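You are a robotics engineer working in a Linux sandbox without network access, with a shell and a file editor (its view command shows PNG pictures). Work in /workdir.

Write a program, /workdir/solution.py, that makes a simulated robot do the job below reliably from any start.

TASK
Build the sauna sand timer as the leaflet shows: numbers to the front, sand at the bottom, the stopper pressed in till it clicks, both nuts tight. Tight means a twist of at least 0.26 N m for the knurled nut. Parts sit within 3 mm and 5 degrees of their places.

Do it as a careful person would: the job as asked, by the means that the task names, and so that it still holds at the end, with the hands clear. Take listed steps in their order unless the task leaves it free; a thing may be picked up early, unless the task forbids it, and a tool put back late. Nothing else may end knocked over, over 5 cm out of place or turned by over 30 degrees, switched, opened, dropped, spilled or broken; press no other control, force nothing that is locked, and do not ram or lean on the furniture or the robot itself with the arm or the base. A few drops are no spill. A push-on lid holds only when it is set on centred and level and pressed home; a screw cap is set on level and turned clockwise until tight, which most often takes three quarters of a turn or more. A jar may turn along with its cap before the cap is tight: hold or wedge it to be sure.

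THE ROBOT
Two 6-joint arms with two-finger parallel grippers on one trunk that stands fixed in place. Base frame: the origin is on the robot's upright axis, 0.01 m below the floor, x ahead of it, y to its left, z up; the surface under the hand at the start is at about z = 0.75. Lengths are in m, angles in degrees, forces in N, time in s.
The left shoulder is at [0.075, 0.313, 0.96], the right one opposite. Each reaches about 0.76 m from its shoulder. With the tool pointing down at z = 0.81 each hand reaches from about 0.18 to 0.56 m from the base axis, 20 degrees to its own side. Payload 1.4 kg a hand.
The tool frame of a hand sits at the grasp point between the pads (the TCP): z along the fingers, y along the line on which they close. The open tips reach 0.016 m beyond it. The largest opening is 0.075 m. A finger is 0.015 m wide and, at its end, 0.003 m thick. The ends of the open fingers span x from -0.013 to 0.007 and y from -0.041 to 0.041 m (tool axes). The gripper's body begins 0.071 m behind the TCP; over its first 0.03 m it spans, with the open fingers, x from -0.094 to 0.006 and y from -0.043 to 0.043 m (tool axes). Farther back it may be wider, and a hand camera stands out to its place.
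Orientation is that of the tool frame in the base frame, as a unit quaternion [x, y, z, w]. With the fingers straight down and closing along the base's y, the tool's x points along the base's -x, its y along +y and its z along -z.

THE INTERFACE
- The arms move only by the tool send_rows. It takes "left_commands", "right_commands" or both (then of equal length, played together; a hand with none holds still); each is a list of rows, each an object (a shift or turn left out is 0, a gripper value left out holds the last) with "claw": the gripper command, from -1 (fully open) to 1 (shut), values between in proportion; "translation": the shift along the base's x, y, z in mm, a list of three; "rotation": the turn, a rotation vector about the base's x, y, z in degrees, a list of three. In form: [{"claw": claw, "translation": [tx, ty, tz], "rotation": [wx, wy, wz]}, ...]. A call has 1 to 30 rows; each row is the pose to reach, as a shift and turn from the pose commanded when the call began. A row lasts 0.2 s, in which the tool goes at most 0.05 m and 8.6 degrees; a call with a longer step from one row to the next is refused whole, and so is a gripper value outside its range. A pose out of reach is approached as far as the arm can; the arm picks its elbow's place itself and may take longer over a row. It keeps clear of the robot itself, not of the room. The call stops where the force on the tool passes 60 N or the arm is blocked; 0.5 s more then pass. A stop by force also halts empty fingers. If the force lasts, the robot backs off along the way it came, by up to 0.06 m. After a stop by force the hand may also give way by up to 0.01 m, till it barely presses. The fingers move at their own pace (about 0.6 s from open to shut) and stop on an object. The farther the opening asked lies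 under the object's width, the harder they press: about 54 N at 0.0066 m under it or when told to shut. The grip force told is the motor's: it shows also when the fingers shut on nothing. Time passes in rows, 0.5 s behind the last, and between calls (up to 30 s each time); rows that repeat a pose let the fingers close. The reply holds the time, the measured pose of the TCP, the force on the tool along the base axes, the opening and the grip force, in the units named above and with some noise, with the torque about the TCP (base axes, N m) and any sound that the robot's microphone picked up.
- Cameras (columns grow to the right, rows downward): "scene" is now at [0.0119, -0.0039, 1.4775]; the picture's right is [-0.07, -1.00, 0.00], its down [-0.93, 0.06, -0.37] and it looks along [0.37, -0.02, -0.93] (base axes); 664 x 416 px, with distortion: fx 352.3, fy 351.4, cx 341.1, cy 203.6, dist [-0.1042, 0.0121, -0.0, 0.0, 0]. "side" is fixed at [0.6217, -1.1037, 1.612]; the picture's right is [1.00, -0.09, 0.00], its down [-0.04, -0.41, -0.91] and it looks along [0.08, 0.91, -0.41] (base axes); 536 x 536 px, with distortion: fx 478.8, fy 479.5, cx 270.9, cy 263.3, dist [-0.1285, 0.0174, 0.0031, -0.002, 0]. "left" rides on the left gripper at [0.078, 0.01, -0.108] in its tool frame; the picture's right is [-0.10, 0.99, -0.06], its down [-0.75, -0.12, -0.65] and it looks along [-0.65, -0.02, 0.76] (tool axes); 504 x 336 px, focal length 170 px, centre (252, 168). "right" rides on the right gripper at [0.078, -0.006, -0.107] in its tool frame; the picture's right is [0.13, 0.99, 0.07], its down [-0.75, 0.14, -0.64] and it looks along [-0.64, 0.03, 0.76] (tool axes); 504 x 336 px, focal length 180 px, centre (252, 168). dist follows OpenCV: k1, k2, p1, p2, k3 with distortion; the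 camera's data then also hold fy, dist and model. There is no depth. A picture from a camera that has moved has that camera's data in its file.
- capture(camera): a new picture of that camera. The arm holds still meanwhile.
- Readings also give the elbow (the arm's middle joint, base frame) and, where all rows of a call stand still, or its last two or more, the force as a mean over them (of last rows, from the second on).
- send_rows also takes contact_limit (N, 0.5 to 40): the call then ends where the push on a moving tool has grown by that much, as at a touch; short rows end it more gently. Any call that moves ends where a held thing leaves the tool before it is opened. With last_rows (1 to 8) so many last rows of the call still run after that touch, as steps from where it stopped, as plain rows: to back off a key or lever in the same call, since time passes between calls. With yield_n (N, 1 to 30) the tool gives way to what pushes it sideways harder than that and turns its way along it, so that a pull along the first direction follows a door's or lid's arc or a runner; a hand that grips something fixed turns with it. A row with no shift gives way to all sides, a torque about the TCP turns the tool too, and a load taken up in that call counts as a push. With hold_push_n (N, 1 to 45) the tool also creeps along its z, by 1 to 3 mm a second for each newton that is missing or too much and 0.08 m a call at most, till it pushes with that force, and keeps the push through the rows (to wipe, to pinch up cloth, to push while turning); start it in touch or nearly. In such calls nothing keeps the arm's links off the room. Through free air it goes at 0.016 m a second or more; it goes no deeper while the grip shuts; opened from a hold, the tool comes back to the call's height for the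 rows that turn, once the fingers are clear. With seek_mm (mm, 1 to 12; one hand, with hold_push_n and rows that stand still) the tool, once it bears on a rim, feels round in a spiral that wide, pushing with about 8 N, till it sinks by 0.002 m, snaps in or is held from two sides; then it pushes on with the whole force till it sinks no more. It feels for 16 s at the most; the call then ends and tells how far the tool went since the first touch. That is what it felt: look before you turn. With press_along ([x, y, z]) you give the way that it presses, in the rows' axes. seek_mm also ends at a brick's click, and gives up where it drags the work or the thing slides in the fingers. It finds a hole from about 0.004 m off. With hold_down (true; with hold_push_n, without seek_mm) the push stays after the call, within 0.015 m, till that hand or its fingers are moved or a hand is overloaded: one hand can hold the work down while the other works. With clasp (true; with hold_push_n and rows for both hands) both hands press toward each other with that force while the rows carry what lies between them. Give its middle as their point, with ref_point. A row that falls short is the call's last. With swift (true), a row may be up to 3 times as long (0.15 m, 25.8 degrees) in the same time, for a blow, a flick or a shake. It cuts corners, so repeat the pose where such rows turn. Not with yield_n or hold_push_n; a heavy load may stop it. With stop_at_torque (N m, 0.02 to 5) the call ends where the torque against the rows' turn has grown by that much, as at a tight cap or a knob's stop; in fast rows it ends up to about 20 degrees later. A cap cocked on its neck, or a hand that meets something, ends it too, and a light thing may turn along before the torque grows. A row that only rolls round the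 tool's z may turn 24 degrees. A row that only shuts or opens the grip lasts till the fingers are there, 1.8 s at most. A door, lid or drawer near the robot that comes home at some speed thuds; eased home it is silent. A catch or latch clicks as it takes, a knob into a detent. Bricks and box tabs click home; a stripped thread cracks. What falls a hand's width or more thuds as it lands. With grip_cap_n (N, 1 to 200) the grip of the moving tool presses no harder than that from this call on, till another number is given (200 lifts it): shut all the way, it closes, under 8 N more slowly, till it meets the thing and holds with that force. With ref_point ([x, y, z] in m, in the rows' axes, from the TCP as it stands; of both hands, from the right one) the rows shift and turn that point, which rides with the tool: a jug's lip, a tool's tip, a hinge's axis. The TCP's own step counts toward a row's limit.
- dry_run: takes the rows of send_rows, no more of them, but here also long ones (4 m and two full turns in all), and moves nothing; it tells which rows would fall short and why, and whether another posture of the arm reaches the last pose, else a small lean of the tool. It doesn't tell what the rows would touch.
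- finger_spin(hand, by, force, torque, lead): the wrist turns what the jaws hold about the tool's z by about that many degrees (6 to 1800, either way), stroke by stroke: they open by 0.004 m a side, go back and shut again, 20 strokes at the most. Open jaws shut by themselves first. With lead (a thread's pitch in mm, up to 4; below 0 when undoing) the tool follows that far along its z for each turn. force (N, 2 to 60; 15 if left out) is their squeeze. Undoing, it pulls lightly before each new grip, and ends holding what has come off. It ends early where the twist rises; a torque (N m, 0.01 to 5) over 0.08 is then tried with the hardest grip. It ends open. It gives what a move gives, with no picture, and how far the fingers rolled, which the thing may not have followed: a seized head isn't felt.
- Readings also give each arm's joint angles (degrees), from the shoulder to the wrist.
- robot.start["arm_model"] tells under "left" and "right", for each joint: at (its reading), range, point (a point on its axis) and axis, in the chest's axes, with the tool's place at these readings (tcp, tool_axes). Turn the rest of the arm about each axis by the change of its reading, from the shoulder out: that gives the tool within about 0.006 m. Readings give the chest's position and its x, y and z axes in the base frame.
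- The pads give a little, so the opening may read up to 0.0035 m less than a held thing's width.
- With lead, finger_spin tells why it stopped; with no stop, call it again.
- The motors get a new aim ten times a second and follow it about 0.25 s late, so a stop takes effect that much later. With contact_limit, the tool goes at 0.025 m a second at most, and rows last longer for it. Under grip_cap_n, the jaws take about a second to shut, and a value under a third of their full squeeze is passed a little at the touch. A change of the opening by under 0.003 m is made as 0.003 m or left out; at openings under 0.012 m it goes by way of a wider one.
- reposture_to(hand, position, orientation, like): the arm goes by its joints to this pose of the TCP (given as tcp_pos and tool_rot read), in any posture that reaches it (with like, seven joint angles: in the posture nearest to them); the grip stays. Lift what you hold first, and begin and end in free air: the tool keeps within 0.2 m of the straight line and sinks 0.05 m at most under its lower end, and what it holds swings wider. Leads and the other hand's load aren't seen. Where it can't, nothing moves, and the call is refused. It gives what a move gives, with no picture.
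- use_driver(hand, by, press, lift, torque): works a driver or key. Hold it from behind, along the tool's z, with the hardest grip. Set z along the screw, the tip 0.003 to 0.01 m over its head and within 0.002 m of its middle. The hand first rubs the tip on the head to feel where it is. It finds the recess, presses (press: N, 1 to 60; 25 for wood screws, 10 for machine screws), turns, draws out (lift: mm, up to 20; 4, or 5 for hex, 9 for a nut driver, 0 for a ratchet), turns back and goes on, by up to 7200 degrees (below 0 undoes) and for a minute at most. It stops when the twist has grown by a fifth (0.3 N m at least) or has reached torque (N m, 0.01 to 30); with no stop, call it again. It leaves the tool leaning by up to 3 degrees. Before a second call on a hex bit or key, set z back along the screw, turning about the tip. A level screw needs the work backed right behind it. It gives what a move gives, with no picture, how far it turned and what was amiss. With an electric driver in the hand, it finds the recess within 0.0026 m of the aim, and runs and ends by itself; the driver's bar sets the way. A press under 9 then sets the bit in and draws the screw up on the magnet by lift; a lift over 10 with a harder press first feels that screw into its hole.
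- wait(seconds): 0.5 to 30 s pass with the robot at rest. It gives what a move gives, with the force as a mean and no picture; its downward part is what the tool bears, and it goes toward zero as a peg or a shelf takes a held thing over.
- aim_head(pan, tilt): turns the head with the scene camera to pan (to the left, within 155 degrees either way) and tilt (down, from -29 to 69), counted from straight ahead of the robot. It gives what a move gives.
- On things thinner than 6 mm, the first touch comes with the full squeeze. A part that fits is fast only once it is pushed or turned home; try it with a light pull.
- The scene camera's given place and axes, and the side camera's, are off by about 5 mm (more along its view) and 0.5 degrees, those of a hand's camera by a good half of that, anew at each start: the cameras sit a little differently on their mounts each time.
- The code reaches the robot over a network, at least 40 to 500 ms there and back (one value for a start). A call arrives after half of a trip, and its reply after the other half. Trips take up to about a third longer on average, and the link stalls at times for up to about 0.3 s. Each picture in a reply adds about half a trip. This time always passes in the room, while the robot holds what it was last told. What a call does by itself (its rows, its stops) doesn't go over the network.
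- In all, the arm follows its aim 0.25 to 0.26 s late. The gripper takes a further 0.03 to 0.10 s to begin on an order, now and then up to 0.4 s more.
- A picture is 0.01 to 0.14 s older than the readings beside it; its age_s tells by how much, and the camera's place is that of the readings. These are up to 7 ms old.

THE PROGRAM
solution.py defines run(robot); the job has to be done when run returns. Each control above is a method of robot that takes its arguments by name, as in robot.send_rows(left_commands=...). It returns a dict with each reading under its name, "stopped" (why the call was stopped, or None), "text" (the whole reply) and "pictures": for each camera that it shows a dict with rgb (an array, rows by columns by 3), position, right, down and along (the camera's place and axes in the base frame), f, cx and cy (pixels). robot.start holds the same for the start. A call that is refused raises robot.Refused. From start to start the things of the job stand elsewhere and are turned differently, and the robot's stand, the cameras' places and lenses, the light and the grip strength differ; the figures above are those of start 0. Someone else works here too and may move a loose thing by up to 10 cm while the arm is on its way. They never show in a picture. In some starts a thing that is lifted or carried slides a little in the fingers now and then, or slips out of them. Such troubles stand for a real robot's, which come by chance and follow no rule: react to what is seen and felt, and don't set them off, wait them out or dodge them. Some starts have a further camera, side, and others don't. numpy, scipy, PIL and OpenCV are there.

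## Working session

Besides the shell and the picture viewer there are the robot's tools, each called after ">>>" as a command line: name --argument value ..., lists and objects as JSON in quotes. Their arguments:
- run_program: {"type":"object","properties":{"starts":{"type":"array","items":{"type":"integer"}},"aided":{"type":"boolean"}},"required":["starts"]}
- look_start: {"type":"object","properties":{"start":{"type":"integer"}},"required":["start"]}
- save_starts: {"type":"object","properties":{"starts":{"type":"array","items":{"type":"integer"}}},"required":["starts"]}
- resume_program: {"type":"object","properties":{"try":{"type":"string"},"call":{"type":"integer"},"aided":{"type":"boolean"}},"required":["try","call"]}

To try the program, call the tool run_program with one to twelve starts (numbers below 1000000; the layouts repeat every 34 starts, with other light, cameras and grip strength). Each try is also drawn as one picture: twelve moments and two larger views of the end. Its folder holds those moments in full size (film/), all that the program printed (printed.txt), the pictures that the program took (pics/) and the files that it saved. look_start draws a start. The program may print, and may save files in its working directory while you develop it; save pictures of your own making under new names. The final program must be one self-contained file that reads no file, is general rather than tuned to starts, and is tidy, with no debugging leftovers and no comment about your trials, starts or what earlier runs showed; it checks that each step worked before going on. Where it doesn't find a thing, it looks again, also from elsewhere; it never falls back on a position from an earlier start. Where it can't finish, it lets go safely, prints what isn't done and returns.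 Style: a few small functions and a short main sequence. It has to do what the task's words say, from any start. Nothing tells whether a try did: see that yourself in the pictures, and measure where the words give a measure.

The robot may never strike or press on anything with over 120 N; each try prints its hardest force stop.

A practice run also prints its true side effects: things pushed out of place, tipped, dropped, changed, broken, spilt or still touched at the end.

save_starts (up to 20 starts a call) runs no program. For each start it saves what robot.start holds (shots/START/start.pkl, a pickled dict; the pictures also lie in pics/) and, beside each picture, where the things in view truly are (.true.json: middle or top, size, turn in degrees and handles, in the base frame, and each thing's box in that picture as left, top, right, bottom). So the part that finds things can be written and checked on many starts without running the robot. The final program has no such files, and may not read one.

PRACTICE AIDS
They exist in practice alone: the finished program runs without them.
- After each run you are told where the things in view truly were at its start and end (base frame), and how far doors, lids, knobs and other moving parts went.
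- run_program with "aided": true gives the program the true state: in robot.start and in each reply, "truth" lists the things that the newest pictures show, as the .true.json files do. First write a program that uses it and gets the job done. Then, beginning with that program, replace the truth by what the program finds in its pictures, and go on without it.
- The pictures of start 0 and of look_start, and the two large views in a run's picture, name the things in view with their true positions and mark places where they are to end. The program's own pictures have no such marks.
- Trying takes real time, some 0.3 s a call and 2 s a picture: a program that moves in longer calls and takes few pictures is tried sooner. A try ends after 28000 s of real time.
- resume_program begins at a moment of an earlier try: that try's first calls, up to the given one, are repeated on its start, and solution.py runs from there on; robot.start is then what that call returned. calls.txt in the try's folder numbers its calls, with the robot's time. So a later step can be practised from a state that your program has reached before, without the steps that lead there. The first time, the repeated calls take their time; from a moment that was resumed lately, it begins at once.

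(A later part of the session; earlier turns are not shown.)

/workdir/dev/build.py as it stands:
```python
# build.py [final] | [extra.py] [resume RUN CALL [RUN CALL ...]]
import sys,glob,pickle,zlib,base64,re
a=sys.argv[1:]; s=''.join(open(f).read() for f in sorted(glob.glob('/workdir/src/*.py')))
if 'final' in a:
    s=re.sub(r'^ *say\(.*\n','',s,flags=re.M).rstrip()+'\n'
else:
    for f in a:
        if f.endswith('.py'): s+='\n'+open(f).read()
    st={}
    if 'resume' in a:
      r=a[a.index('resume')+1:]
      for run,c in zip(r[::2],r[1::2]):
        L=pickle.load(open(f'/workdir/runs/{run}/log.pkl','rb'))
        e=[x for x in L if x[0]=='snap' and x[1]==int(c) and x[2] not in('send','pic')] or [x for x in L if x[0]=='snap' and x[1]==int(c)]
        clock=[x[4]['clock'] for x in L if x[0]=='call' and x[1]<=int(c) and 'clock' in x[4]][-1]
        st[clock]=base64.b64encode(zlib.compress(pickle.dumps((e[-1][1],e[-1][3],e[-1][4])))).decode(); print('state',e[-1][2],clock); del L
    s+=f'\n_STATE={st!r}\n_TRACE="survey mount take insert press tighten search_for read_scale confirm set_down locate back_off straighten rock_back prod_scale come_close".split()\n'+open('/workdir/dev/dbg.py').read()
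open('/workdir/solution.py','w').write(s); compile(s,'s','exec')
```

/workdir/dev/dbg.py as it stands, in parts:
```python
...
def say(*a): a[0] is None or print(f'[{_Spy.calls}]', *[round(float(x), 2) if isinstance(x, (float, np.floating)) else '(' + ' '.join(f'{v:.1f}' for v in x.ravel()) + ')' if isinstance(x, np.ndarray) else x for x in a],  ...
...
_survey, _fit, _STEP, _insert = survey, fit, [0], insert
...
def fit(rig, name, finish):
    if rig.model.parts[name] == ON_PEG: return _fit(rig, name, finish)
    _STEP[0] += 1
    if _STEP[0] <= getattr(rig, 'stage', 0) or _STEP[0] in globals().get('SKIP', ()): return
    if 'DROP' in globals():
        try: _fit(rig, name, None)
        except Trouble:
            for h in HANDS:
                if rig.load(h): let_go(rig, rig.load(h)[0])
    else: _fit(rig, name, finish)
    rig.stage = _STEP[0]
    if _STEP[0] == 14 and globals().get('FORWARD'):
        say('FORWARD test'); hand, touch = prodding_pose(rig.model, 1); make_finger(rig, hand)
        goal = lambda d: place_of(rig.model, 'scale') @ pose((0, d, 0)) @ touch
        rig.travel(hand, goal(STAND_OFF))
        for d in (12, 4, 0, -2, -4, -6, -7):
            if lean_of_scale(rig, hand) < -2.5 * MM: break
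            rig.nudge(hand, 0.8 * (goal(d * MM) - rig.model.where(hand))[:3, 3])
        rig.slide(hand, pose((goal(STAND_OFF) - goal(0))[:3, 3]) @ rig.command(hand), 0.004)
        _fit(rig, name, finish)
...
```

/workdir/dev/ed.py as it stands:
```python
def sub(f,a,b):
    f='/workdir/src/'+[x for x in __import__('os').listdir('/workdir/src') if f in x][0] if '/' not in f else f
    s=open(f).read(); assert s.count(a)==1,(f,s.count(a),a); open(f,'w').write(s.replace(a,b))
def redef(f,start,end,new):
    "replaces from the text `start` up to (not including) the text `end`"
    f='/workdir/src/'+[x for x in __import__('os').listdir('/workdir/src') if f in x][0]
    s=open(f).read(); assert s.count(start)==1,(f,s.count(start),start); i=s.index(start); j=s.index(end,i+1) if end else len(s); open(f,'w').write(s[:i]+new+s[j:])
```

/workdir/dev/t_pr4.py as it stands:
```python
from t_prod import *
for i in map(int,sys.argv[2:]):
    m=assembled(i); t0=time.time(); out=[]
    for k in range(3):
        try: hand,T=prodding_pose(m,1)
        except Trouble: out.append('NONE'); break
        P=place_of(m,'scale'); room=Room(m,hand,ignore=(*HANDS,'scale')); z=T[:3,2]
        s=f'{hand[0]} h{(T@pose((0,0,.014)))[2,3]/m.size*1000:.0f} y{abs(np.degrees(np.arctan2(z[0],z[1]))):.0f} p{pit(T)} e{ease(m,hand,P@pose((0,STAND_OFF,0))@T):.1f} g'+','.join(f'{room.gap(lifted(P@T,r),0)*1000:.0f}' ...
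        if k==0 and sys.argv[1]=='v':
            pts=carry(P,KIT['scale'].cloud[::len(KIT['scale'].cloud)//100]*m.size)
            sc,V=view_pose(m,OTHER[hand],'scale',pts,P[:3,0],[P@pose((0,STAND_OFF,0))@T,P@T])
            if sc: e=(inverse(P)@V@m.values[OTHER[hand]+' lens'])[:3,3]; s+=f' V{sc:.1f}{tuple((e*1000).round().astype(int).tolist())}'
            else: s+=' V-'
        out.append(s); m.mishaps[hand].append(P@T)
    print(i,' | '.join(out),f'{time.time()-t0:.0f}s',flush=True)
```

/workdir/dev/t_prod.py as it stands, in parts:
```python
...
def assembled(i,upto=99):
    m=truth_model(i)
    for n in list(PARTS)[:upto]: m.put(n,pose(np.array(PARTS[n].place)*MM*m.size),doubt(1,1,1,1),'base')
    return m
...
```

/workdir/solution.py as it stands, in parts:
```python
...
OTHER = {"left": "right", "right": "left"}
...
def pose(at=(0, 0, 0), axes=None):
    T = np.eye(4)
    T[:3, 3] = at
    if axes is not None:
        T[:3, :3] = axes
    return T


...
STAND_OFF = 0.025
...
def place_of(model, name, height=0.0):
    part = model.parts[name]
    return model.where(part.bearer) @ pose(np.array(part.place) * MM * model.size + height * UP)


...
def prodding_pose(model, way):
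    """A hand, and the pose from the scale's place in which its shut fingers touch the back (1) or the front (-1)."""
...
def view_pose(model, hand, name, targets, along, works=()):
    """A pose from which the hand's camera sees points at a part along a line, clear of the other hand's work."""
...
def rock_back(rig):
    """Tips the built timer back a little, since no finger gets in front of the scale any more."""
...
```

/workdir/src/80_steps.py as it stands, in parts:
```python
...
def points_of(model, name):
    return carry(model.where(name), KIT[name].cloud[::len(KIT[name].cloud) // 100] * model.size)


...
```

```bash
cd /workdir/dev; export OMP_NUM_THREADS=1 OPENBLAS_NUM_THREADS=1; mv mont.py seq.py; grep -h -o "mont([^\n]*" *.py | cut -c1-90 | head -12; cat > mont.py <<'E'
import cv2,numpy as np
def mont(ims,out='/workdir/pics/b.png',cols=3,s=1):
    if isinstance(out,int): out,cols=(cols if isinstance(cols,str) else '/workdir/pics/b.png'),out
    ims=[cv2.imread(i) if isinstance(i,str) else i for i in ims]
    h,w=max(i.shape[0] for i in ims),max(i.shape[1] for i in ims)
    ims=[cv2.copyMakeBorder(i,0,h-i.shape[0],0,w-i.shape[1],cv2.BORDER_CONSTANT) for i in ims]
    while len(ims)%cols: ims.append(np.zeros_like(ims[0]))
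    cv2.imwrite(out,cv2.resize(np.vstack([np.hstack(ims[i:i+cols]) for i in range(0,len(ims),cols)]),None,fx=s,fy=s))
E
(timeout 280 python t_pr4.py v $(seq 0 2 33) > /tmp/o1 2>&1 & timeout 280 python t_pr4.py v $(seq 1 2 33) > /tmp/o2 2>&1; wait; sort -n /tmp/o1 /tmp/o2)
```

```text
mont(ims,2,'pics/a.p
mont(ims,4,'pics/a.p
mont(ims[:12],4,'/workdir/pics/b.p
mont([cv2.resize(i,(504,336)) for i i
mont(ims,5,'/workdir/pics/b.p
mont(ims,2,'/workdir/pics/b.p
mont(ims,4 if le
mont(IMS,4,'/workdir/pics/b.p
mont(ims[:12],4,'/workdir/pics/b.p
mont(ims,2,'/workdir/pics/b.p
mont(ims,9,'/workdir/pics/b.p
mont(ims[-10:],5,'/workdir/pics/b.p
0 r h75 y78 p0 e0.9 g7,5,-5 V4.5(-198, 55, 96) | l h55 y78 p15 e0.5 g3,5,-4 | r h75 y78 p0 e0.9 g7,5,-5 3s
prod 0.1857624707757749 right [-0.9511  0.309   0.    ] [32.3148  7.5612 75.    ]
prod 0.19014853644087557 left [ 0.9448  0.2008 -0.2588] [-30.8341   8.0568  54.5901]
prod 0.2037099724300238 left [ 0.9448  0.2008 -0.2588] [-31.2141   8.1068  55.6901]
prod 0.21499448744522076 left [ 0.9448  0.2008 -0.2588] [-31.8475   8.1902  57.5235]
prod 0.21691804447236562 right [-0.866  0.    -0.5  ] [30.2377  9.6833 92.8   ]
prod 0.21958135510601318 right [-0.9448  0.2008 -0.2588] [31.3408  8.1235 56.0568]
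prod 0.27800498758388426 right [-0.9606  0.101  -0.2588] [31.0555  8.8456 54.5901]
prod 0.29039406346826 right [-0.9187  0.2985 -0.2588] [30.9744  7.7419 56.0568]
prod 0.2926727345866335 right [-0.9448  0.2008 -0.2588] [31.3408  8.1235 56.0568]
prod 0.3034735329819713 right [-0.9945  0.1045  0.    ] [32.67    8.6858 74.    ]
prod 0.3096783300132532 right [-0.9448  0.2008 -0.2588] [31.0875  8.0902 55.3235]
prod 0.3350433867840697 left [ 0.9187  0.2985 -0.2588] [-30.4678   7.6752  54.5901]
prod 0.33698706069331474 left [ 0.9448  0.2008 -0.2588] [-31.4675   8.1402  56.4235]
prod 0.3373752048621005 right [-0.9187  0.2985 -0.2588] [31.4811  7.8086 57.5235]
prod 0.3508168981430143 right [-0.9448  0.2008 -0.2588] [32.2275  8.5564 58.6235]
prod 0.3565968927912436 right [-0.9781  0.2079  0.    ] [32.4407  8.323  74.    ]
prod 0.3584892770397873 left [0.9511 0.309  0.    ] [-31.9348   7.5112  73.5   ]
prod 0.3635084027772092 right [-0.9511  0.309   0.    ] [31.4281  7.4445 71.5   ]
prod 0.3641984074808785 left [ 0.9448  0.2008 -0.2588] [-30.8341   8.0568  54.5901]
prod 0.3679725639733909 right [-0.9945  0.1045  0.    ] [32.7966  8.7024 74.5   ]
prod 0.3732506317769667 left [0.9511 0.309  0.    ] [-31.9348   7.5112  73.5   ]
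prod 0.37338025731333974 right [-0.9187  0.2985 -0.2588] [31.1011  7.7586 56.4235]
prod 0.3775155895639989 left [ 0.9606  0.101  -0.2588] [-31.0555   8.8456  54.5901]
prod 0.38511123641457246 right [-0.9448  0.2008 -0.2588] [31.5941  8.1568 56.7901]
prod 0.39345424136023327 right [-0.8613 -0.0905 -0.5   ] [30.8046 11.28   95.8   ]
prod 0.40741994486004207 right [-0.9448  0.2008 -0.2588] [31.2141  8.1068 55.6901]
prod 0.4074199448600476 left [ 0.9448  0.2008 -0.2588] [-31.2141   8.1068  55.6901]
prod 0.41044111646298415 left [0.9511 0.309  0.    ] [-31.6815   7.4778  72.5   ]
prod 0.4177384914261082 left [ 0.9448  0.2008 -0.2588] [-31.0875   8.0902  55.3235]
prod 0.42356722348714315 right [-0.9448  0.2008 -0.2588] [31.3408  8.1235 56.0568]
prod 0.4275850151066227 right [-0.9781  0.2079  0.    ] [31.3007  8.173  69.5   ]
prod 0.4298204216876758 right [-0.9187  0.2985 -0.2588] [30.7211  7.7086 55.3235]
prod 0.43614181365800386 right [-0.9781  0.2079  0.    ] [32.6941  8.3563 75.    ]
prod 0.4590834055607001 right [-0.9781  0.2079  0.    ] [31.3007  8.173  69.5   ]
prod 0.47195379420359884 right [-0.9448  0.2008 -0.2588] [30.8341  8.0568 54.5901]
prod 0.48877668315611217 left [ 0.9448  0.2008 -0.2588] [-31.3408   8.1235  56.0568]
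prod 0.498176584699239 left [ 0.8613 -0.0905 -0.5   ] [-30.5513  11.2466  80.    ]
prod 0.5009038513603694 right [-0.9945  0.1045  0.    ] [32.67    8.6858 74.    ]
prod 0.5011219531343275 right [-0.9448  0.2008 -0.2588] [31.5941  8.1568 56.7901]
prod 0.5023558419239778 right [-0.9781  0.2079  0.    ] [31.4274  8.1897 70.    ]
prod 0.5047877810236019 left [ 0.9448  0.2008 -0.2588] [-32.2275   8.5564  58.6235]
prod 0.5063575412334788 right [-0.9781  0.2079  0.    ] [31.6807  8.223  71.    ]
prod 0.5224686037008397 right [-0.8613 -0.0905 -0.5   ] [30.2979 11.2133 93.4   ]
prod 0.5284699359701268 left [0.9511 0.309  0.    ] [-31.8081   7.4945  73.    ]
prod 0.5494869491993513 right [-0.9945  0.1045  0.    ] [31.7833  8.5691 70.5   ]
prod 0.550246898072776 right [-0.9511  0.309   0.    ] [31.4281  7.4445 71.5   ]
prod 0.5504863447068961 right [-0.9781  0.2079  0.    ] [32.1874  8.2897 73.    ]
prod 0.5559979701950917 right [-0.9511  0.309   0.    ] [32.3148  7.5612 75.    ]
prod 0.5564552909460991 right [-0.9511  0.309   0.    ] [31.8081  7.4945 73.    ]
prod 0.5564552909461058 right [-0.9511  0.309   0.    ] [31.8081  7.4945 73.    ]
prod 0.5572556022603812 right [-0.9511  0.309   0.    ] [30.9215  7.3778 69.5   ]
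prod 0.5643215254123121 left [ 0.9448  0.2008 -0.2588] [-30.9608   8.0735  54.9568]
prod 0.5666157443196034 left [ 0.9448  0.2008 -0.2588] [-30.9608   8.0735  54.9568]
prod 0.5712450683966448 right [-0.9606  0.101  -0.2588] [32.1955  8.9956 57.8901]
prod 0.5766946983841297 left [ 0.8613 -0.0905 -0.5   ] [-29.6646  11.13    57.9667]
prod 0.585345469173267 right [-0.9448  0.2008 -0.2588] [31.3408  8.1235 56.0568]
prod 0.5871902776732469 left [ 0.9448  0.2008 -0.2588] [-32.1008   8.5397  58.2568]
prod 0.5915523051276086 left [ 0.9448  0.2008 -0.2588] [-31.9741   8.5231  57.8901]
prod 0.5929121478555544 left [ 0.6917 -0.147  -0.7071] [-28.1765  12.2642  63.4328]
prod 0.6054785521033581 left [ 0.9448  0.2008 -0.2588] [-31.3408   8.1235  56.0568]
prod 0.6369796535092594 right [-0.9448  0.2008 -0.2588] [31.3408  8.1235 56.0568]
prod 0.639245439005025 right [-0.6917 -0.147  -0.7071] [28.5565 12.3142 64.5328]
prod 0.6435613642420619 left [ 0.6917 -0.147  -0.7071] [-28.1765  12.2642  63.4328]
prod 0.644841791246716 left [ 0.9448  0.2008 -0.2588] [-31.8475   8.1902  57.5235]
prod 0.6448417912467213 left [ 0.9448  0.2008 -0.2588] [-31.8475   8.1902  57.5235]
prod 0.6488970415868871 right [-0.9659  0.     -0.2588] [32.3963  9.7833 58.2568]
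prod 0.6603317181463881 right [-0.9448  0.2008 -0.2588] [31.3408  8.1235 56.0568]
prod 0.6635442936956059 right [-0.9606  0.101  -0.2588] [32.1955  8.9956 57.8901]
prod 0.6739741213866295 left [ 0.9448  0.2008 -0.2588] [-31.4675   8.1402  56.4235]
prod 0.7032722654108029 left [ 0.9448  0.2008 -0.2588] [-31.2141   8.1068  55.6901]
prod 0.7075321320379331 right [-0.9448  0.2008 -0.2588] [31.7208  8.1735 57.1568]
prod 0.7283968149617557 left [ 0.9448  0.2008 -0.2588] [-30.8341   8.0568  54.5901]
prod 0.728396814961757 left [ 0.9448  0.2008 -0.2588] [-30.8341   8.0568  54.5901]
prod 0.7452514537801118 right [-0.9781  0.2079  0.    ] [31.3007  8.173  69.5   ]
prod 0.7642532702963909 right [-0.9448  0.2008 -0.2588] [30.9608  8.0735 54.9568]
prod 0.766462414116814 left [ 0.9448  0.2008 -0.2588] [-31.4675   8.1402  56.4235]
prod 0.7702224728291416 left [ 0.9448  0.2008 -0.2588] [-31.5941   8.1568  56.7901]
prod 0.7702224728291449 right [-0.9448  0.2008 -0.2588] [31.5941  8.1568 56.7901]
prod 0.8077075265529041 right [-0.9448  0.2008 -0.2588] [31.4675  8.1402 56.4235]
prod 0.811273708136496 left [ 0.9448  0.2008 -0.2588] [-31.3408   8.1235  56.0568]
prod 0.8120525607652752 left [ 0.9606  0.101  -0.2588] [-31.3089   8.8789  55.3235]
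prod 0.8145417302542333 right [-0.9781  0.2079  0.    ] [32.0607  8.273  72.5   ]
prod 0.8148398897200841 right [-0.9448  0.2008 -0.2588] [31.2141  8.1068 55.6901]
prod 0.8148398897200841 right [-0.9448  0.2008 -0.2588] [31.2141  8.1068 55.6901]
prod 0.8148398897200952 left [ 0.9448  0.2008 -0.2588] [-31.2141   8.1068  55.6901]
prod 0.8166435190006703 right [-0.9606  0.101  -0.2588] [31.1822  8.8623 54.9568]
prod 0.826673085583649 left [ 0.7032 -0.0739 -0.7071] [-28.3386  11.0459  82.8995]
prod 0.8336128000090753 right [-0.9606  0.101  -0.2588] [31.9422  8.9623 57.1568]
prod 0.8344741383151777 right [-0.9606  0.101  -0.2588] [31.5622  8.9123 56.0568]
prod 0.8381600280333401 right [-0.9606  0.101  -0.2588] [31.0555  8.8456 54.5901]
prod 0.8381600280333501 right [-0.9606  0.101  -0.2588] [31.0555  8.8456 54.5901]
prod 0.8722836273160077 right [-0.9781  0.2079  0.    ] [32.6941  8.3563 75.    ]
prod 0.8761206935844923 right [-0.9606  0.101  -0.2588] [32.1955  8.9956 57.8901]
prod 0.9038632907628956 right [-0.8613 -0.0905 -0.5   ] [30.1713 11.1966 78.5   ]
prod 0.9051228567461507 left [ 0.8613 -0.0905 -0.5   ] [-29.7913  11.1466  77.    ]
prod 0.9176738397172735 left [ 0.8613 -0.0905 -0.5   ] [-30.0446  11.18    78.    ]
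prod 0.919766424132974 right [-0.9659  0.     -0.2588] [31.383   9.65   55.3235]
prod 0.9308769805119483 right [-0.9945  0.1045  0.    ] [32.67    8.6858 74.    ]
prod 0.9333214449869802 right [-0.8613 -0.0905 -0.5   ] [30.9313 11.2966 81.5   ]
prod 0.9371694951361607 left [ 0.8613 -0.0905 -0.5   ] [-30.5513  11.2466  80.    ]
prod 1.0 left [ 0.8471 -0.1801 -0.5   ] [-30.3527  12.6634  80.    ]
prod 1.0 right [-0.8471 -0.1801 -0.5   ] [30.7327 12.7134 81.5   ]
1 l h55 y78 p15 e0.8 g4,6,-4 V3.6(264, -1, 108) | l h75 y72 p0 e1.0 g3,3,-6 | r h55 y72 p15 e0.6 g1,3,-5 3s
2 l h75 y96 p45 e1.0 g5,5,4 V3.4(263, -23, 107) | r h75 y72 p0 e0.6 g3,3,-6 | l h75 y96 p30 e0.8 g6,6,4 3s
3 r h75 y78 p0 e1.0 g7,4,-6 V4.6(-204, 21, 92) | r h55 y78 p15 e1.0 g7,4,-5 | l h55 y72 p15 e0.3 g3,3,-6 3s
4 l h55 y78 p15 e0.9 g6,4,-5 V3.6(264, 4, 105) | r h75 y72 p0 e0.7 g3,3,-7 | l h55 y78 p15 e0.9 g6,4,-5 3s
5 r h55 y78 p15 e0.8 g5,6,-5 V3.6(-264, -14, 107) | l h55 y78 p15 e0.8 g5,6,-5 | r h55 y78 p15 e0.8 g5,6,-5 3s
6 l h55 y78 p15 e1.0 g6,4,-5 V3.6(263, -23, 105) | l h55 y84 p15 e0.7 g9,5,-3 | l h55 y78 p15 e1.0 g6,4,-5 3s
7 l h55 y78 p15 e0.7 g5,6,-5 V3.6(264, 0, 107) | r h55 y72 p15 e0.4 g3,3,-5 | l h55 y78 p15 e0.7 g5,6,-5 3s
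8 r h55 y84 p15 e0.8 g8,6,-3 V3.6(-262, -30, 106) | l h55 y78 p15 e0.6 g5,5,-5 | r h55 y78 p15 e1.0 g5,5,-5 3s
9 l h55 y78 p15 e1.0 g5,5,-5 V3.6(263, -20, 106) | l h55 y78 p15 e1.0 g5,5,-5 | l h55 y78 p15 e1.0 g5,5,-5 3s
10 r h55 y84 p15 e0.8 g6,7,-3 V3.6(-263, 27, 107) | r h75 y78 p0 e1.0 g7,5,-5 | l h75 y72 p0 e0.6 g3,3,-6 3s
11 r h55 y78 p15 e1.0 g5,6,-5 V3.6(-262, 32, 107) | l h55 y78 p15 e0.8 g5,6,-5 | r h90 y96 p30 e0.6 g5,4,4 3s
12 l h55 y78 p15 e1.0 g4,6,-4 V3.6(263, -20, 108) | l h75 y72 p0 e1.0 g3,3,-6 | l h55 y78 p15 e1.0 g4,6,-4 3s
13 l h75 y102 p30 e1.0 g10,7,5 V3.6(260, -46, 107) | r h55 y78 p15 e0.9 g4,6,-4 | l h55 y102 p45 e1.0 g6,8,7 3s
14 l h55 y84 p15 e0.8 g8,5,-3 V3.6(264, -9, 105) | r h55 y72 p15 e0.4 g3,3,-6 | l h55 y78 p15 e1.0 g6,5,-5 3s
15 l h75 y96 p30 e1.0 g6,6,4 V3.6(264, -13, 106) | r h55 y78 p15 e1.0 g5,5,-5 | r h75 y78 p0 e0.9 g7,5,-6 3s
16 r h75 y102 p30 e1.0 g10,8,5 V3.6(-264, -14, 108) | r h55 y102 p45 e1.0 g6,8,7 | l h55 y78 p15 e0.9 g3,6,-4 3s
17 r h55 y84 p15 e1.0 g9,5,-3 V3.6(-264, -18, 105) | r h75 y78 p0 e1.0 g7,4,-6 | r h55 y84 p15 e1.0 g9,5,-3 3s
18 r h55 y78 p15 e1.0 g5,5,-5 V3.6(-262, -32, 106) | l h55 y78 p15 e0.7 g5,5,-5 | r h55 y78 p15 e1.0 g5,5,-5 4s
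19 r h75 y84 p0 e1.0 g11,6,-4 V4.6(-203, 34, 95) | r h55 y84 p15 e1.0 g5,7,-3 | r h75 y84 p0 e1.0 g11,6,-4 3s
20 r h55 y84 p15 e1.0 g5,7,-3 V3.6(-262, -32, 108) | r h75 y84 p0 e0.8 g11,6,-4 | r h90 y96 p30 e0.6 g6,4,4 4s
21 r h75 y96 p30 e1.0 g6,6,5 V3.6(-264, -9, 108) | r h55 y90 p15 e0.9 g7,8,2 | r h75 y84 p0 e1.0 g11,6,-4 3s
22 r h75 y72 p0 e0.8 g3,3,-6 V3.5(-259, -53, 109) | r h55 y78 p15 e0.7 g3,5,-4 | r h75 y72 p0 e0.8 g3,3,-6 3s
23 r h55 y78 p15 e0.6 g5,5,-5 V3.6(-264, -9, 106) | r h55 y78 p15 e0.6 g5,5,-5 | r h90 y90 p30 e0.5 g1,2,3 3s
24 r h55 y84 p15 e0.7 g5,7,-3 V3.6(-263, -23, 108) | l h55 y78 p15 e0.8 g3,6,-4 | r h75 y78 p0 e0.8 g7,5,-5 4s
25 r h55 y90 p15 e0.9 g11,6,2 V3.6(-264, -9, 105) | r h75 y84 p0 e1.0 g10,5,-3 | r h55 y78 p15 e1.0 g6,5,-5 3s
26 r h55 y84 p15 e0.9 g9,5,-3 V3.6(-264, -18, 105) | l h55 y96 p30 e0.6 g3,6,6 | r h75 y78 p0 e1.0 g7,4,-6 4s
27 r h75 y72 p0 e0.6 g3,3,-6 V4.5(-199, 51, 94) | l h55 y78 p15 e0.5 g5,5,-5 | r h55 y72 p15 e0.6 g3,3,-5 3s
28 r h75 y96 p30 e0.9 g6,6,4 V3.6(-262, 32, 106) | l h55 y78 p15 e0.9 g5,5,-5 | r h55 y78 p15 e1.0 g5,5,-5 3s
29 r h55 y84 p15 e0.8 g9,5,-3 V3.6(-262, 32, 105) | l h55 y78 p15 e0.6 g7,5,-5 | r h75 y78 p0 e1.0 g7,4,-6 4s
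30 l h75 y96 p30 e1.0 g6,6,4 V3.6(260, -46, 107) | l h55 y102 p45 e0.9 g6,8,7 | r h75 y72 p0 e0.7 g3,3,-6 3s
31 r h55 y78 p15 e0.7 g5,5,-5 V3.6(-264, 0, 106) | r h75 y72 p0 e0.7 g3,3,-6 | r h55 y78 p15 e0.7 g5,5,-5 3s
32 r h75 y78 p0 e0.8 g7,5,-6 V3.6(-264, 5, 107) | r h55 y78 p15 e1.0 g5,6,-5 | l h75 y72 p0 e0.4 g3,3,-6 3s
33 l h75 y96 p30 e1.0 g6,6,4 V3.6(264, -12, 105) | r h55 y78 p15 e1.0 g7,5,-5 | l h55 y78 p15 e0.7 g7,5,-5 3s
```

```bash
cd /workdir/dev; export OMP_NUM_THREADS=1 OPENBLAS_NUM_THREADS=1; cat > t_pr5.py <<'E'
from t_prod import *
import lib; lib.say=lambda *a:0
for i in map(int,sys.argv[1:]):
    m=assembled(i,1); out=[]
    for way in (1,-1):
        try: hand,T=prodding_pose(m,way)
        except Trouble: out.append('NONE'); continue
        P=place_of(m,'scale')
        sc,V=view_pose(m,OTHER[hand],'scale',points_of(m,'scale'),P[:3,0],[P@pose((0,way*STAND_OFF,0))@T,P@T])
        out.append(f'{hand[0]}{sc:.1f}')
    print(i,*out,end='; ',flush=True)
E
(timeout 200 python t_pr5.py $(seq 0 2 33) > /tmp/o1 2>&1 & timeout 200 python t_pr5.py $(seq 1 2 33) > /tmp/o2 2>&1; wait; cat /tmp/o1 /tmp/o2)
PYTHONPATH=. python - <<'E'
from ed import *
sub('/workdir/dev/dbg.py','''    if _STEP[0] == 14 and globals().get('FORWARD'):''','''    for _ in range(globals().get('REPEAT', 0) * (_STEP[0] == 14)):
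        if time.time() - _T0 > 60 * 66: break
        say('REPEAT test'); rock_back(rig); _fit(rig, name, finish)
    if _STEP[0] == 14 and globals().get('FORWARD'):''')
E
echo 'MINUTES = 76; TROUBLES = 12; REPEAT = 2' > c2.py; python build.py c2.py; python -m pyflakes ../solution.py 2>/dev/null | head
```

```text
0 l4.0 l4.7; 2 l4.4 l4.6; 4 r3.5 l4.7; 6 l4.4 l4.6; 8 l4.3 l4.6; 10 r3.6 l4.6; 12 l4.4 l4.6; 14 r3.4 l4.7; 16 r3.1 l4.7; 18 l4.3 l4.6; 20 l4.3 l4.6; 22 r2.8 l4.6; 24 l4.2 l4.6; 26 l4.2 l4.6; 28 l4.3 l4.6; 30 l4.2 l3.6; 32 r4.5 l4.7; 1 l4.5 l4.7; 3 r3.6 l4.6; 5 r3.5 l4.7; 7 r3.0 l4.7; 9 l4.4 l4.6; 11 l4.3 l4.6; 13 l4.2 l3.6; 15 l4.4 l4.7; 17 r3.0 l4.6; 19 l4.2 l4.6; 21 r3.0 l4.7; 23 r2.7 l4.7; 25 r3.0 l4.7; 27 l4.1 l4.7; 29 l4.3 l4.6; 31 r2.7 l4.7; 33 l4.4 l4.7; 
```

>>> run_program --starts '[303,259,287,296,256,235,249,295,293,266,308,306]' --aided true

```text
start 303: the program ran to its end; ended at 2081 s after 1075 calls; force stops 0; side effects: none; picture: runs/075_start303/film.png
truly, at the start (base frame, m): minute scale middle [0.616, 0.158, 0.793], turned 89.0 degrees; sand glass middle [0.618, 0.058, 0.8], turned 24.0 degrees; spindle middle [0.494, 0.166, 0.79], turned 32.0 degrees; spindle middle [0.492, 0.097, 0.79], turned -31.0 degrees; timer crossbar middle [0.536, -0.348, 0.757], turned -154.0 degrees; timer washer middle [0.46, -0.332, 0.752], turned 69.0 degrees; timer washer middle [0.448, -0.397, 0.752], turned -97.0 degrees; rubber stopper middle [0.448, -0.258, 0.753], turned -84.0 degrees; knurled nut middle [0.382, -0.336, 0.751], turned 43.0 degrees; knurled nut middle [0.363, -0.39, 0.751], turned 98.0 degrees
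truly, at the end (base frame, m): minute scale middle [0.551, -0.115, 0.801], turned -100.0 degrees; sand glass middle [0.531, -0.111, 0.805], turned -20.0 degrees; spindle middle [0.54, -0.058, 0.809], turned -3.0 degrees; spindle middle [0.521, -0.163, 0.809], turned -40.0 degrees; timer crossbar middle [0.531, -0.11, 0.864], turned -100.0 degrees; timer washer middle [0.521, -0.163, 0.872], turned 96.0 degrees; timer washer middle [0.539, -0.058, 0.872], turned -78.0 degrees; rubber stopper middle [0.531, -0.11, 0.874], turned -68.0 degrees; knurled nut middle [0.539, -0.058, 0.883], turned 116.0 degrees; knurled nut middle [0.52, -0.163, 0.883], turned -150.0 degrees
Nut 1 is tight, with a twist of 0.44 N m.
Nut 2 is tight, with a twist of 0.68 N m.
The sand timer is built.

start 259: the program ran to its end; ended at 2129 s after 1014 calls; force stops 0; side effects: none; picture: runs/075_start259/film.png
truly, at the start (base frame, m): minute scale middle [0.612, 0.297, 0.801], turned 78.0 degrees; sand glass middle [0.589, 0.19, 0.806], turned -37.0 degrees; spindle middle [0.473, 0.338, 0.796], turned -160.0 degrees; spindle middle [0.437, 0.216, 0.796], turned -76.0 degrees; timer crossbar middle [0.494, -0.262, 0.761], turned 89.0 degrees; timer washer middle [0.413, -0.21, 0.756], turned 78.0 degrees; timer washer middle [0.4, -0.28, 0.756], turned -119.0 degrees; rubber stopper middle [0.361, -0.111, 0.757], turned 132.0 degrees; knurled nut middle [0.375, -0.155, 0.755], turned -170.0 degrees; knurled nut middle [0.339, -0.211, 0.755], turned 104.0 degrees
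truly, at the end (base frame, m): minute scale middle [0.515, 0.011, 0.807], turned -102.0 degrees; sand glass middle [0.492, 0.016, 0.812], turned -37.0 degrees; spindle middle [0.504, 0.07, 0.816], turned 176.0 degrees; spindle middle [0.482, -0.039, 0.816], turned -107.0 degrees; timer crossbar middle [0.493, 0.016, 0.872], turned 78.0 degrees; timer washer middle [0.482, -0.038, 0.881], turned 98.0 degrees; timer washer middle [0.504, 0.071, 0.881], turned -94.0 degrees; rubber stopper middle [0.493, 0.016, 0.883], turned 148.0 degrees; knurled nut middle [0.481, -0.038, 0.893], turned 29.0 degrees; knurled nut middle [0.504, 0.071, 0.893], turned -29.0 degrees
Nut 1 is tight, with a twist of 0.49 N m.
Nut 2 is tight, with a twist of 0.43 N m.
The sand timer is built.

start 287: the simulator could not run this start; take another

start 296: the program ran to its end; ended at 1661 s after 837 calls; force stops 0; side effects: none; picture: runs/075_start296/film.png
truly, at the start (base frame, m): minute scale middle [0.519, 0.315, 0.799], turned 90.0 degrees; sand glass middle [0.518, 0.207, 0.804], turned -24.0 degrees; spindle middle [0.389, 0.277, 0.794], turned -160.0 degrees; spindle middle [0.36, 0.218, 0.794], turned -31.0 degrees; timer crossbar middle [0.528, -0.238, 0.758], turned 35.0 degrees; timer washer middle [0.431, -0.217, 0.755], turned 100.0 degrees; timer washer middle [0.432, -0.286, 0.755], turned -97.0 degrees; rubber stopper middle [0.372, -0.134, 0.756], turned -164.0 degrees; knurled nut middle [0.348, -0.203, 0.753], turned 97.0 degrees; knurled nut middle [0.357, -0.262, 0.753], turned -97.0 degrees; sand timer kit board middle [0.431, 0.019, 0.753], turned -90.0 degrees; timer base middle [0.463, 0.02, 0.817], turned -90.0 degrees
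truly, at the end (base frame, m): minute scale middle [0.483, 0.02, 0.805], turned -90.0 degrees; sand glass middle [0.46, 0.019, 0.81], turned -30.0 degrees; spindle middle [0.46, 0.075, 0.813], turned 161.0 degrees; spindle middle [0.461, -0.035, 0.813], turned -63.0 degrees; timer crossbar middle [0.461, 0.02, 0.869], turned 90.0 degrees; timer washer middle [0.461, -0.036, 0.879], turned 123.0 degrees; timer washer middle [0.46, 0.075, 0.879], turned -53.0 degrees; rubber stopper middle [0.461, 0.02, 0.88], turned -148.0 degrees; knurled nut middle [0.461, -0.036, 0.89], turned -99.0 degrees; knurled nut middle [0.46, 0.075, 0.89], turned 97.0 degrees
Nut 1 is tight, with a twist of 0.43 N m.
Nut 2 is tight, with a twist of 0.45 N m.
The sand timer is built.

start 256: the program ran to its end; ended at 1994 s after 968 calls; force stops 0; side effects: none; picture: runs/075_start256/film.png
truly, at the start (base frame, m): minute scale middle [0.558, 0.274, 0.803], turned 89.0 degrees; sand glass middle [0.535, 0.189, 0.81], turned -129.0 degrees; spindle middle [0.402, 0.316, 0.8], turned 43.0 degrees; spindle middle [0.383, 0.198, 0.8], turned 46.0 degrees; timer crossbar middle [0.526, -0.243, 0.767], turned 105.0 degrees; timer washer middle [0.433, -0.213, 0.763], turned 105.0 degrees; timer washer middle [0.431, -0.278, 0.763], turned 83.0 degrees; rubber stopper middle [0.386, -0.069, 0.764], turned 158.0 degrees; knurled nut middle [0.367, -0.188, 0.762], turned 0.0 degrees; knurled nut middle [0.331, -0.283, 0.762], turned -178.0 degrees; timer base middle [0.474, 0.012, 0.822], turned -92.0 degrees; sand timer kit board middle [0.443, 0.013, 0.762], turned -92.0 degrees
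truly, at the end (base frame, m): minute scale middle [0.494, 0.012, 0.811], turned -93.0 degrees; sand glass middle [0.471, 0.012, 0.815], turned -121.0 degrees; spindle middle [0.474, 0.065, 0.819], turned -12.0 degrees; spindle middle [0.469, -0.041, 0.819], turned 35.0 degrees; timer crossbar middle [0.472, 0.012, 0.873], turned -93.0 degrees; timer washer middle [0.469, -0.041, 0.882], turned 113.0 degrees; timer washer middle [0.473, 0.064, 0.882], turned 122.0 degrees; rubber stopper middle [0.472, 0.012, 0.883], turned -165.0 degrees; knurled nut middle [0.474, 0.065, 0.892], turned 174.0 degrees; knurled nut middle [0.469, -0.041, 0.892], turned -11.0 degrees
Nut 1 is tight, with a twist of 0.41 N m.
Nut 2: the nut 2 is no longer there.
Nut 2 is tight, with a twist of 0.60 N m.
The sand timer is built.

start 235: the program did not end by itself; ended at 1925 s after 1017 calls; force stops 0; side effects: none; picture: runs/075_start235/film.png
truly, at the start (base frame, m): minute scale middle [0.616, 0.158, 0.793], turned 89.0 degrees; sand glass middle [0.618, 0.058, 0.8], turned 24.0 degrees; spindle middle [0.494, 0.166, 0.79], turned 32.0 degrees; spindle middle [0.492, 0.097, 0.79], turned -31.0 degrees; timer crossbar middle [0.536, -0.348, 0.757], turned -154.0 degrees; timer washer middle [0.461, -0.331, 0.752], turned 69.0 degrees; timer washer middle [0.448, -0.397, 0.752], turned -97.0 degrees; rubber stopper middle [0.448, -0.258, 0.753], turned -84.0 degrees; knurled nut middle [0.382, -0.336, 0.751], turned 43.0 degrees; knurled nut middle [0.363, -0.39, 0.751], turned 98.0 degrees
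truly, at the end (base frame, m): minute scale middle [0.551, -0.114, 0.801], turned -100.0 degrees; sand glass middle [0.53, -0.111, 0.805], turned -21.0 degrees; spindle middle [0.539, -0.058, 0.809], turned 4.0 degrees; spindle middle [0.521, -0.163, 0.809], turned -47.0 degrees; timer crossbar middle [0.531, -0.11, 0.864], turned -100.0 degrees; timer washer middle [0.52, -0.163, 0.872], turned 91.0 degrees; timer washer middle [0.54, -0.058, 0.872], turned -76.0 degrees; rubber stopper middle [0.531, -0.11, 0.874], turned -62.0 degrees; knurled nut middle [0.539, -0.058, 0.883], turned 119.0 degrees; knurled nut middle [0.52, -0.163, 0.883], turned 171.0 degrees
Nut 1 is tight, with a twist of 0.40 N m.
Nut 2 is tight, with a twist of 0.38 N m.
The sand timer is built.

start 249: the simulator could not run this start; take another

start 295: the program ran to its end; ended at 2131 s after 1062 calls; force stops 0; side effects: none; picture: runs/075_start295/film.png
truly, at the start (base frame, m): minute scale middle [0.617, 0.128, 0.797], turned 68.0 degrees; sand glass middle [0.619, 0.028, 0.804], turned -35.0 degrees; spindle middle [0.509, 0.133, 0.795], turned 153.0 degrees; spindle middle [0.482, 0.069, 0.795], turned 68.0 degrees; timer crossbar middle [0.556, -0.37, 0.761], turned -146.0 degrees; timer washer middle [0.448, -0.354, 0.757], turned 97.0 degrees; timer washer middle [0.433, -0.419, 0.757], turned -86.0 degrees; rubber stopper middle [0.437, -0.234, 0.758], turned -64.0 degrees; knurled nut middle [0.348, -0.33, 0.756], turned 54.0 degrees; knurled nut middle [0.339, -0.403, 0.756], turned 62.0 degrees; sand timer kit board middle [0.497, -0.131, 0.756], turned -102.0 degrees; timer base middle [0.528, -0.137, 0.817], turned -102.0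 degrees
truly, at the end (base frame, m): minute scale middle [0.545, -0.141, 0.805], turned -102.0 degrees; sand glass middle [0.526, -0.137, 0.81], turned -75.0 degrees; spindle middle [0.537, -0.085, 0.813], turned 135.0 degrees; spindle middle [0.514, -0.189, 0.813], turned 58.0 degrees; timer crossbar middle [0.526, -0.136, 0.868], turned -102.0 degrees; timer washer middle [0.514, -0.189, 0.876], turned 127.0 degrees; timer washer middle [0.536, -0.085, 0.876], turned -31.0 degrees; rubber stopper middle [0.526, -0.136, 0.878], turned 11.0 degrees; knurled nut middle [0.536, -0.085, 0.887], turned 30.0 degrees; knurled nut middle [0.514, -0.189, 0.887], turned 54.0 degrees
Nut 1 is tight, with a twist of 0.72 N m.
Nut 2: the right hand has no clear way.
Nut 2 is tight, with a twist of 0.64 N m.
The sand timer is built.

start 293: the program did not end by itself; ended at 1702 s after 845 calls; force stops 0; side effects: none; picture: runs/075_start293/film.png
truly, at the start (base frame, m): minute scale middle [0.612, 0.297, 0.801], turned 78.0 degrees; sand glass middle [0.589, 0.19, 0.806], turned -37.0 degrees; spindle middle [0.473, 0.338, 0.796], turned -160.0 degrees; spindle middle [0.437, 0.216, 0.796], turned -76.0 degrees; timer crossbar middle [0.494, -0.262, 0.761], turned 89.0 degrees; timer washer middle [0.414, -0.211, 0.756], turned 78.0 degrees; timer washer middle [0.4, -0.279, 0.756], turned -119.0 degrees; rubber stopper middle [0.361, -0.111, 0.757], turned 132.0 degrees; knurled nut middle [0.375, -0.155, 0.755], turned -170.0 degrees; knurled nut middle [0.339, -0.21, 0.755], turned 104.0 degrees; timer base middle [0.495, 0.016, 0.819], turned -102.0 degrees; sand timer kit board middle [0.463, 0.023, 0.755], turned -102.0 degrees
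truly, at the end (base frame, m): minute scale middle [0.515, 0.013, 0.807], turned -101.0 degrees; sand glass middle [0.493, 0.017, 0.812], turned -57.0 degrees; spindle middle [0.504, 0.072, 0.816], turned 177.0 degrees; spindle middle [0.482, -0.037, 0.816], turned -109.0 degrees; timer crossbar middle [0.493, 0.017, 0.872], turned 79.0 degrees; timer washer middle [0.482, -0.037, 0.882], turned 93.0 degrees; timer washer middle [0.505, 0.072, 0.882], turned -102.0 degrees; rubber stopper middle [0.493, 0.017, 0.883], turned 148.0 degrees; knurled nut middle [0.482, -0.037, 0.893], turned 97.0 degrees; knurled nut middle [0.504, 0.072, 0.9], turned -156.0 degrees; timer base middle [0.496, 0.017, 0.819], turned -102.0 degrees; sand timer kit board middle [0.463, 0.023, 0.755], turned -102.0 degrees; timer leaflet middle [0.799, -0.003, 0.867], turned -92.0 degrees
Washer 2: stopped in row 8 (right hand): the held thing left the tool; the commanded pose is now the measured one.
Nut 1: the nut 1 is no longer there.
Nut 1 is tight, with a twist of 0.43 N m.
Nut 2: stopped in row 9 (left hand): the held thing left the tool; the commanded pose is now the measured one.
Nut 2: the right hand has no clear way.

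start 266: the simulator could not run this start; take another

start 308: the program ran to its end; ended at 1961 s after 982 calls; force stops 0; side effects: none; picture: runs/075_start308/film.png
truly, at the start (base frame, m): minute scale middle [0.422, 0.519, 0.803], turned -79.0 degrees; sand glass middle [0.464, 0.411, 0.81], turned 4.0 degrees; spindle middle [0.296, 0.501, 0.8], turned 12.0 degrees; spindle middle [0.345, 0.381, 0.8], turned 168.0 degrees; timer crossbar middle [0.528, -0.027, 0.766], turned -86.0 degrees; timer washer middle [0.456, -0.018, 0.761], turned 103.0 degrees; timer washer middle [0.465, -0.085, 0.761], turned 102.0 degrees; rubber stopper middle [0.387, 0.086, 0.763], turned 26.0 degrees; knurled nut middle [0.345, -0.029, 0.76], turned 109.0 degrees; knurled nut middle [0.364, -0.093, 0.76], turned -21.0 degrees; timer base middle [0.443, 0.219, 0.823], turned -80.0 degrees; sand timer kit board middle [0.412, 0.213, 0.76], turned -80.0 degrees
truly, at the end (base frame, m): minute scale middle [0.463, 0.222, 0.811], turned -80.0 degrees; sand glass middle [0.441, 0.218, 0.816], turned 5.0 degrees; spindle middle [0.431, 0.271, 0.82], turned -75.0 degrees; spindle middle [0.45, 0.164, 0.82], turned 121.0 degrees; timer crossbar middle [0.441, 0.218, 0.875], turned -80.0 degrees; timer washer middle [0.451, 0.164, 0.884], turned 93.0 degrees; timer washer middle [0.43, 0.272, 0.884], turned 105.0 degrees; rubber stopper middle [0.441, 0.218, 0.886], turned 10.0 degrees; knurled nut middle [0.45, 0.164, 0.895], turned -4.0 degrees; knurled nut middle [0.431, 0.272, 0.895], turned -126.0 degrees; timer base middle [0.443, 0.219, 0.823], turned -80.0 degrees; sand timer kit board middle [0.412, 0.213, 0.76], turned -80.0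 degrees
Scale: the scale doesn't go in.
Scale: the scale jams.
Nut 1 is tight, with a twist of 0.43 N m.
Nut 2 is tight, with a twist of 0.48 N m.
The sand timer is built.

start 306: the simulator could not run this start; take another
```

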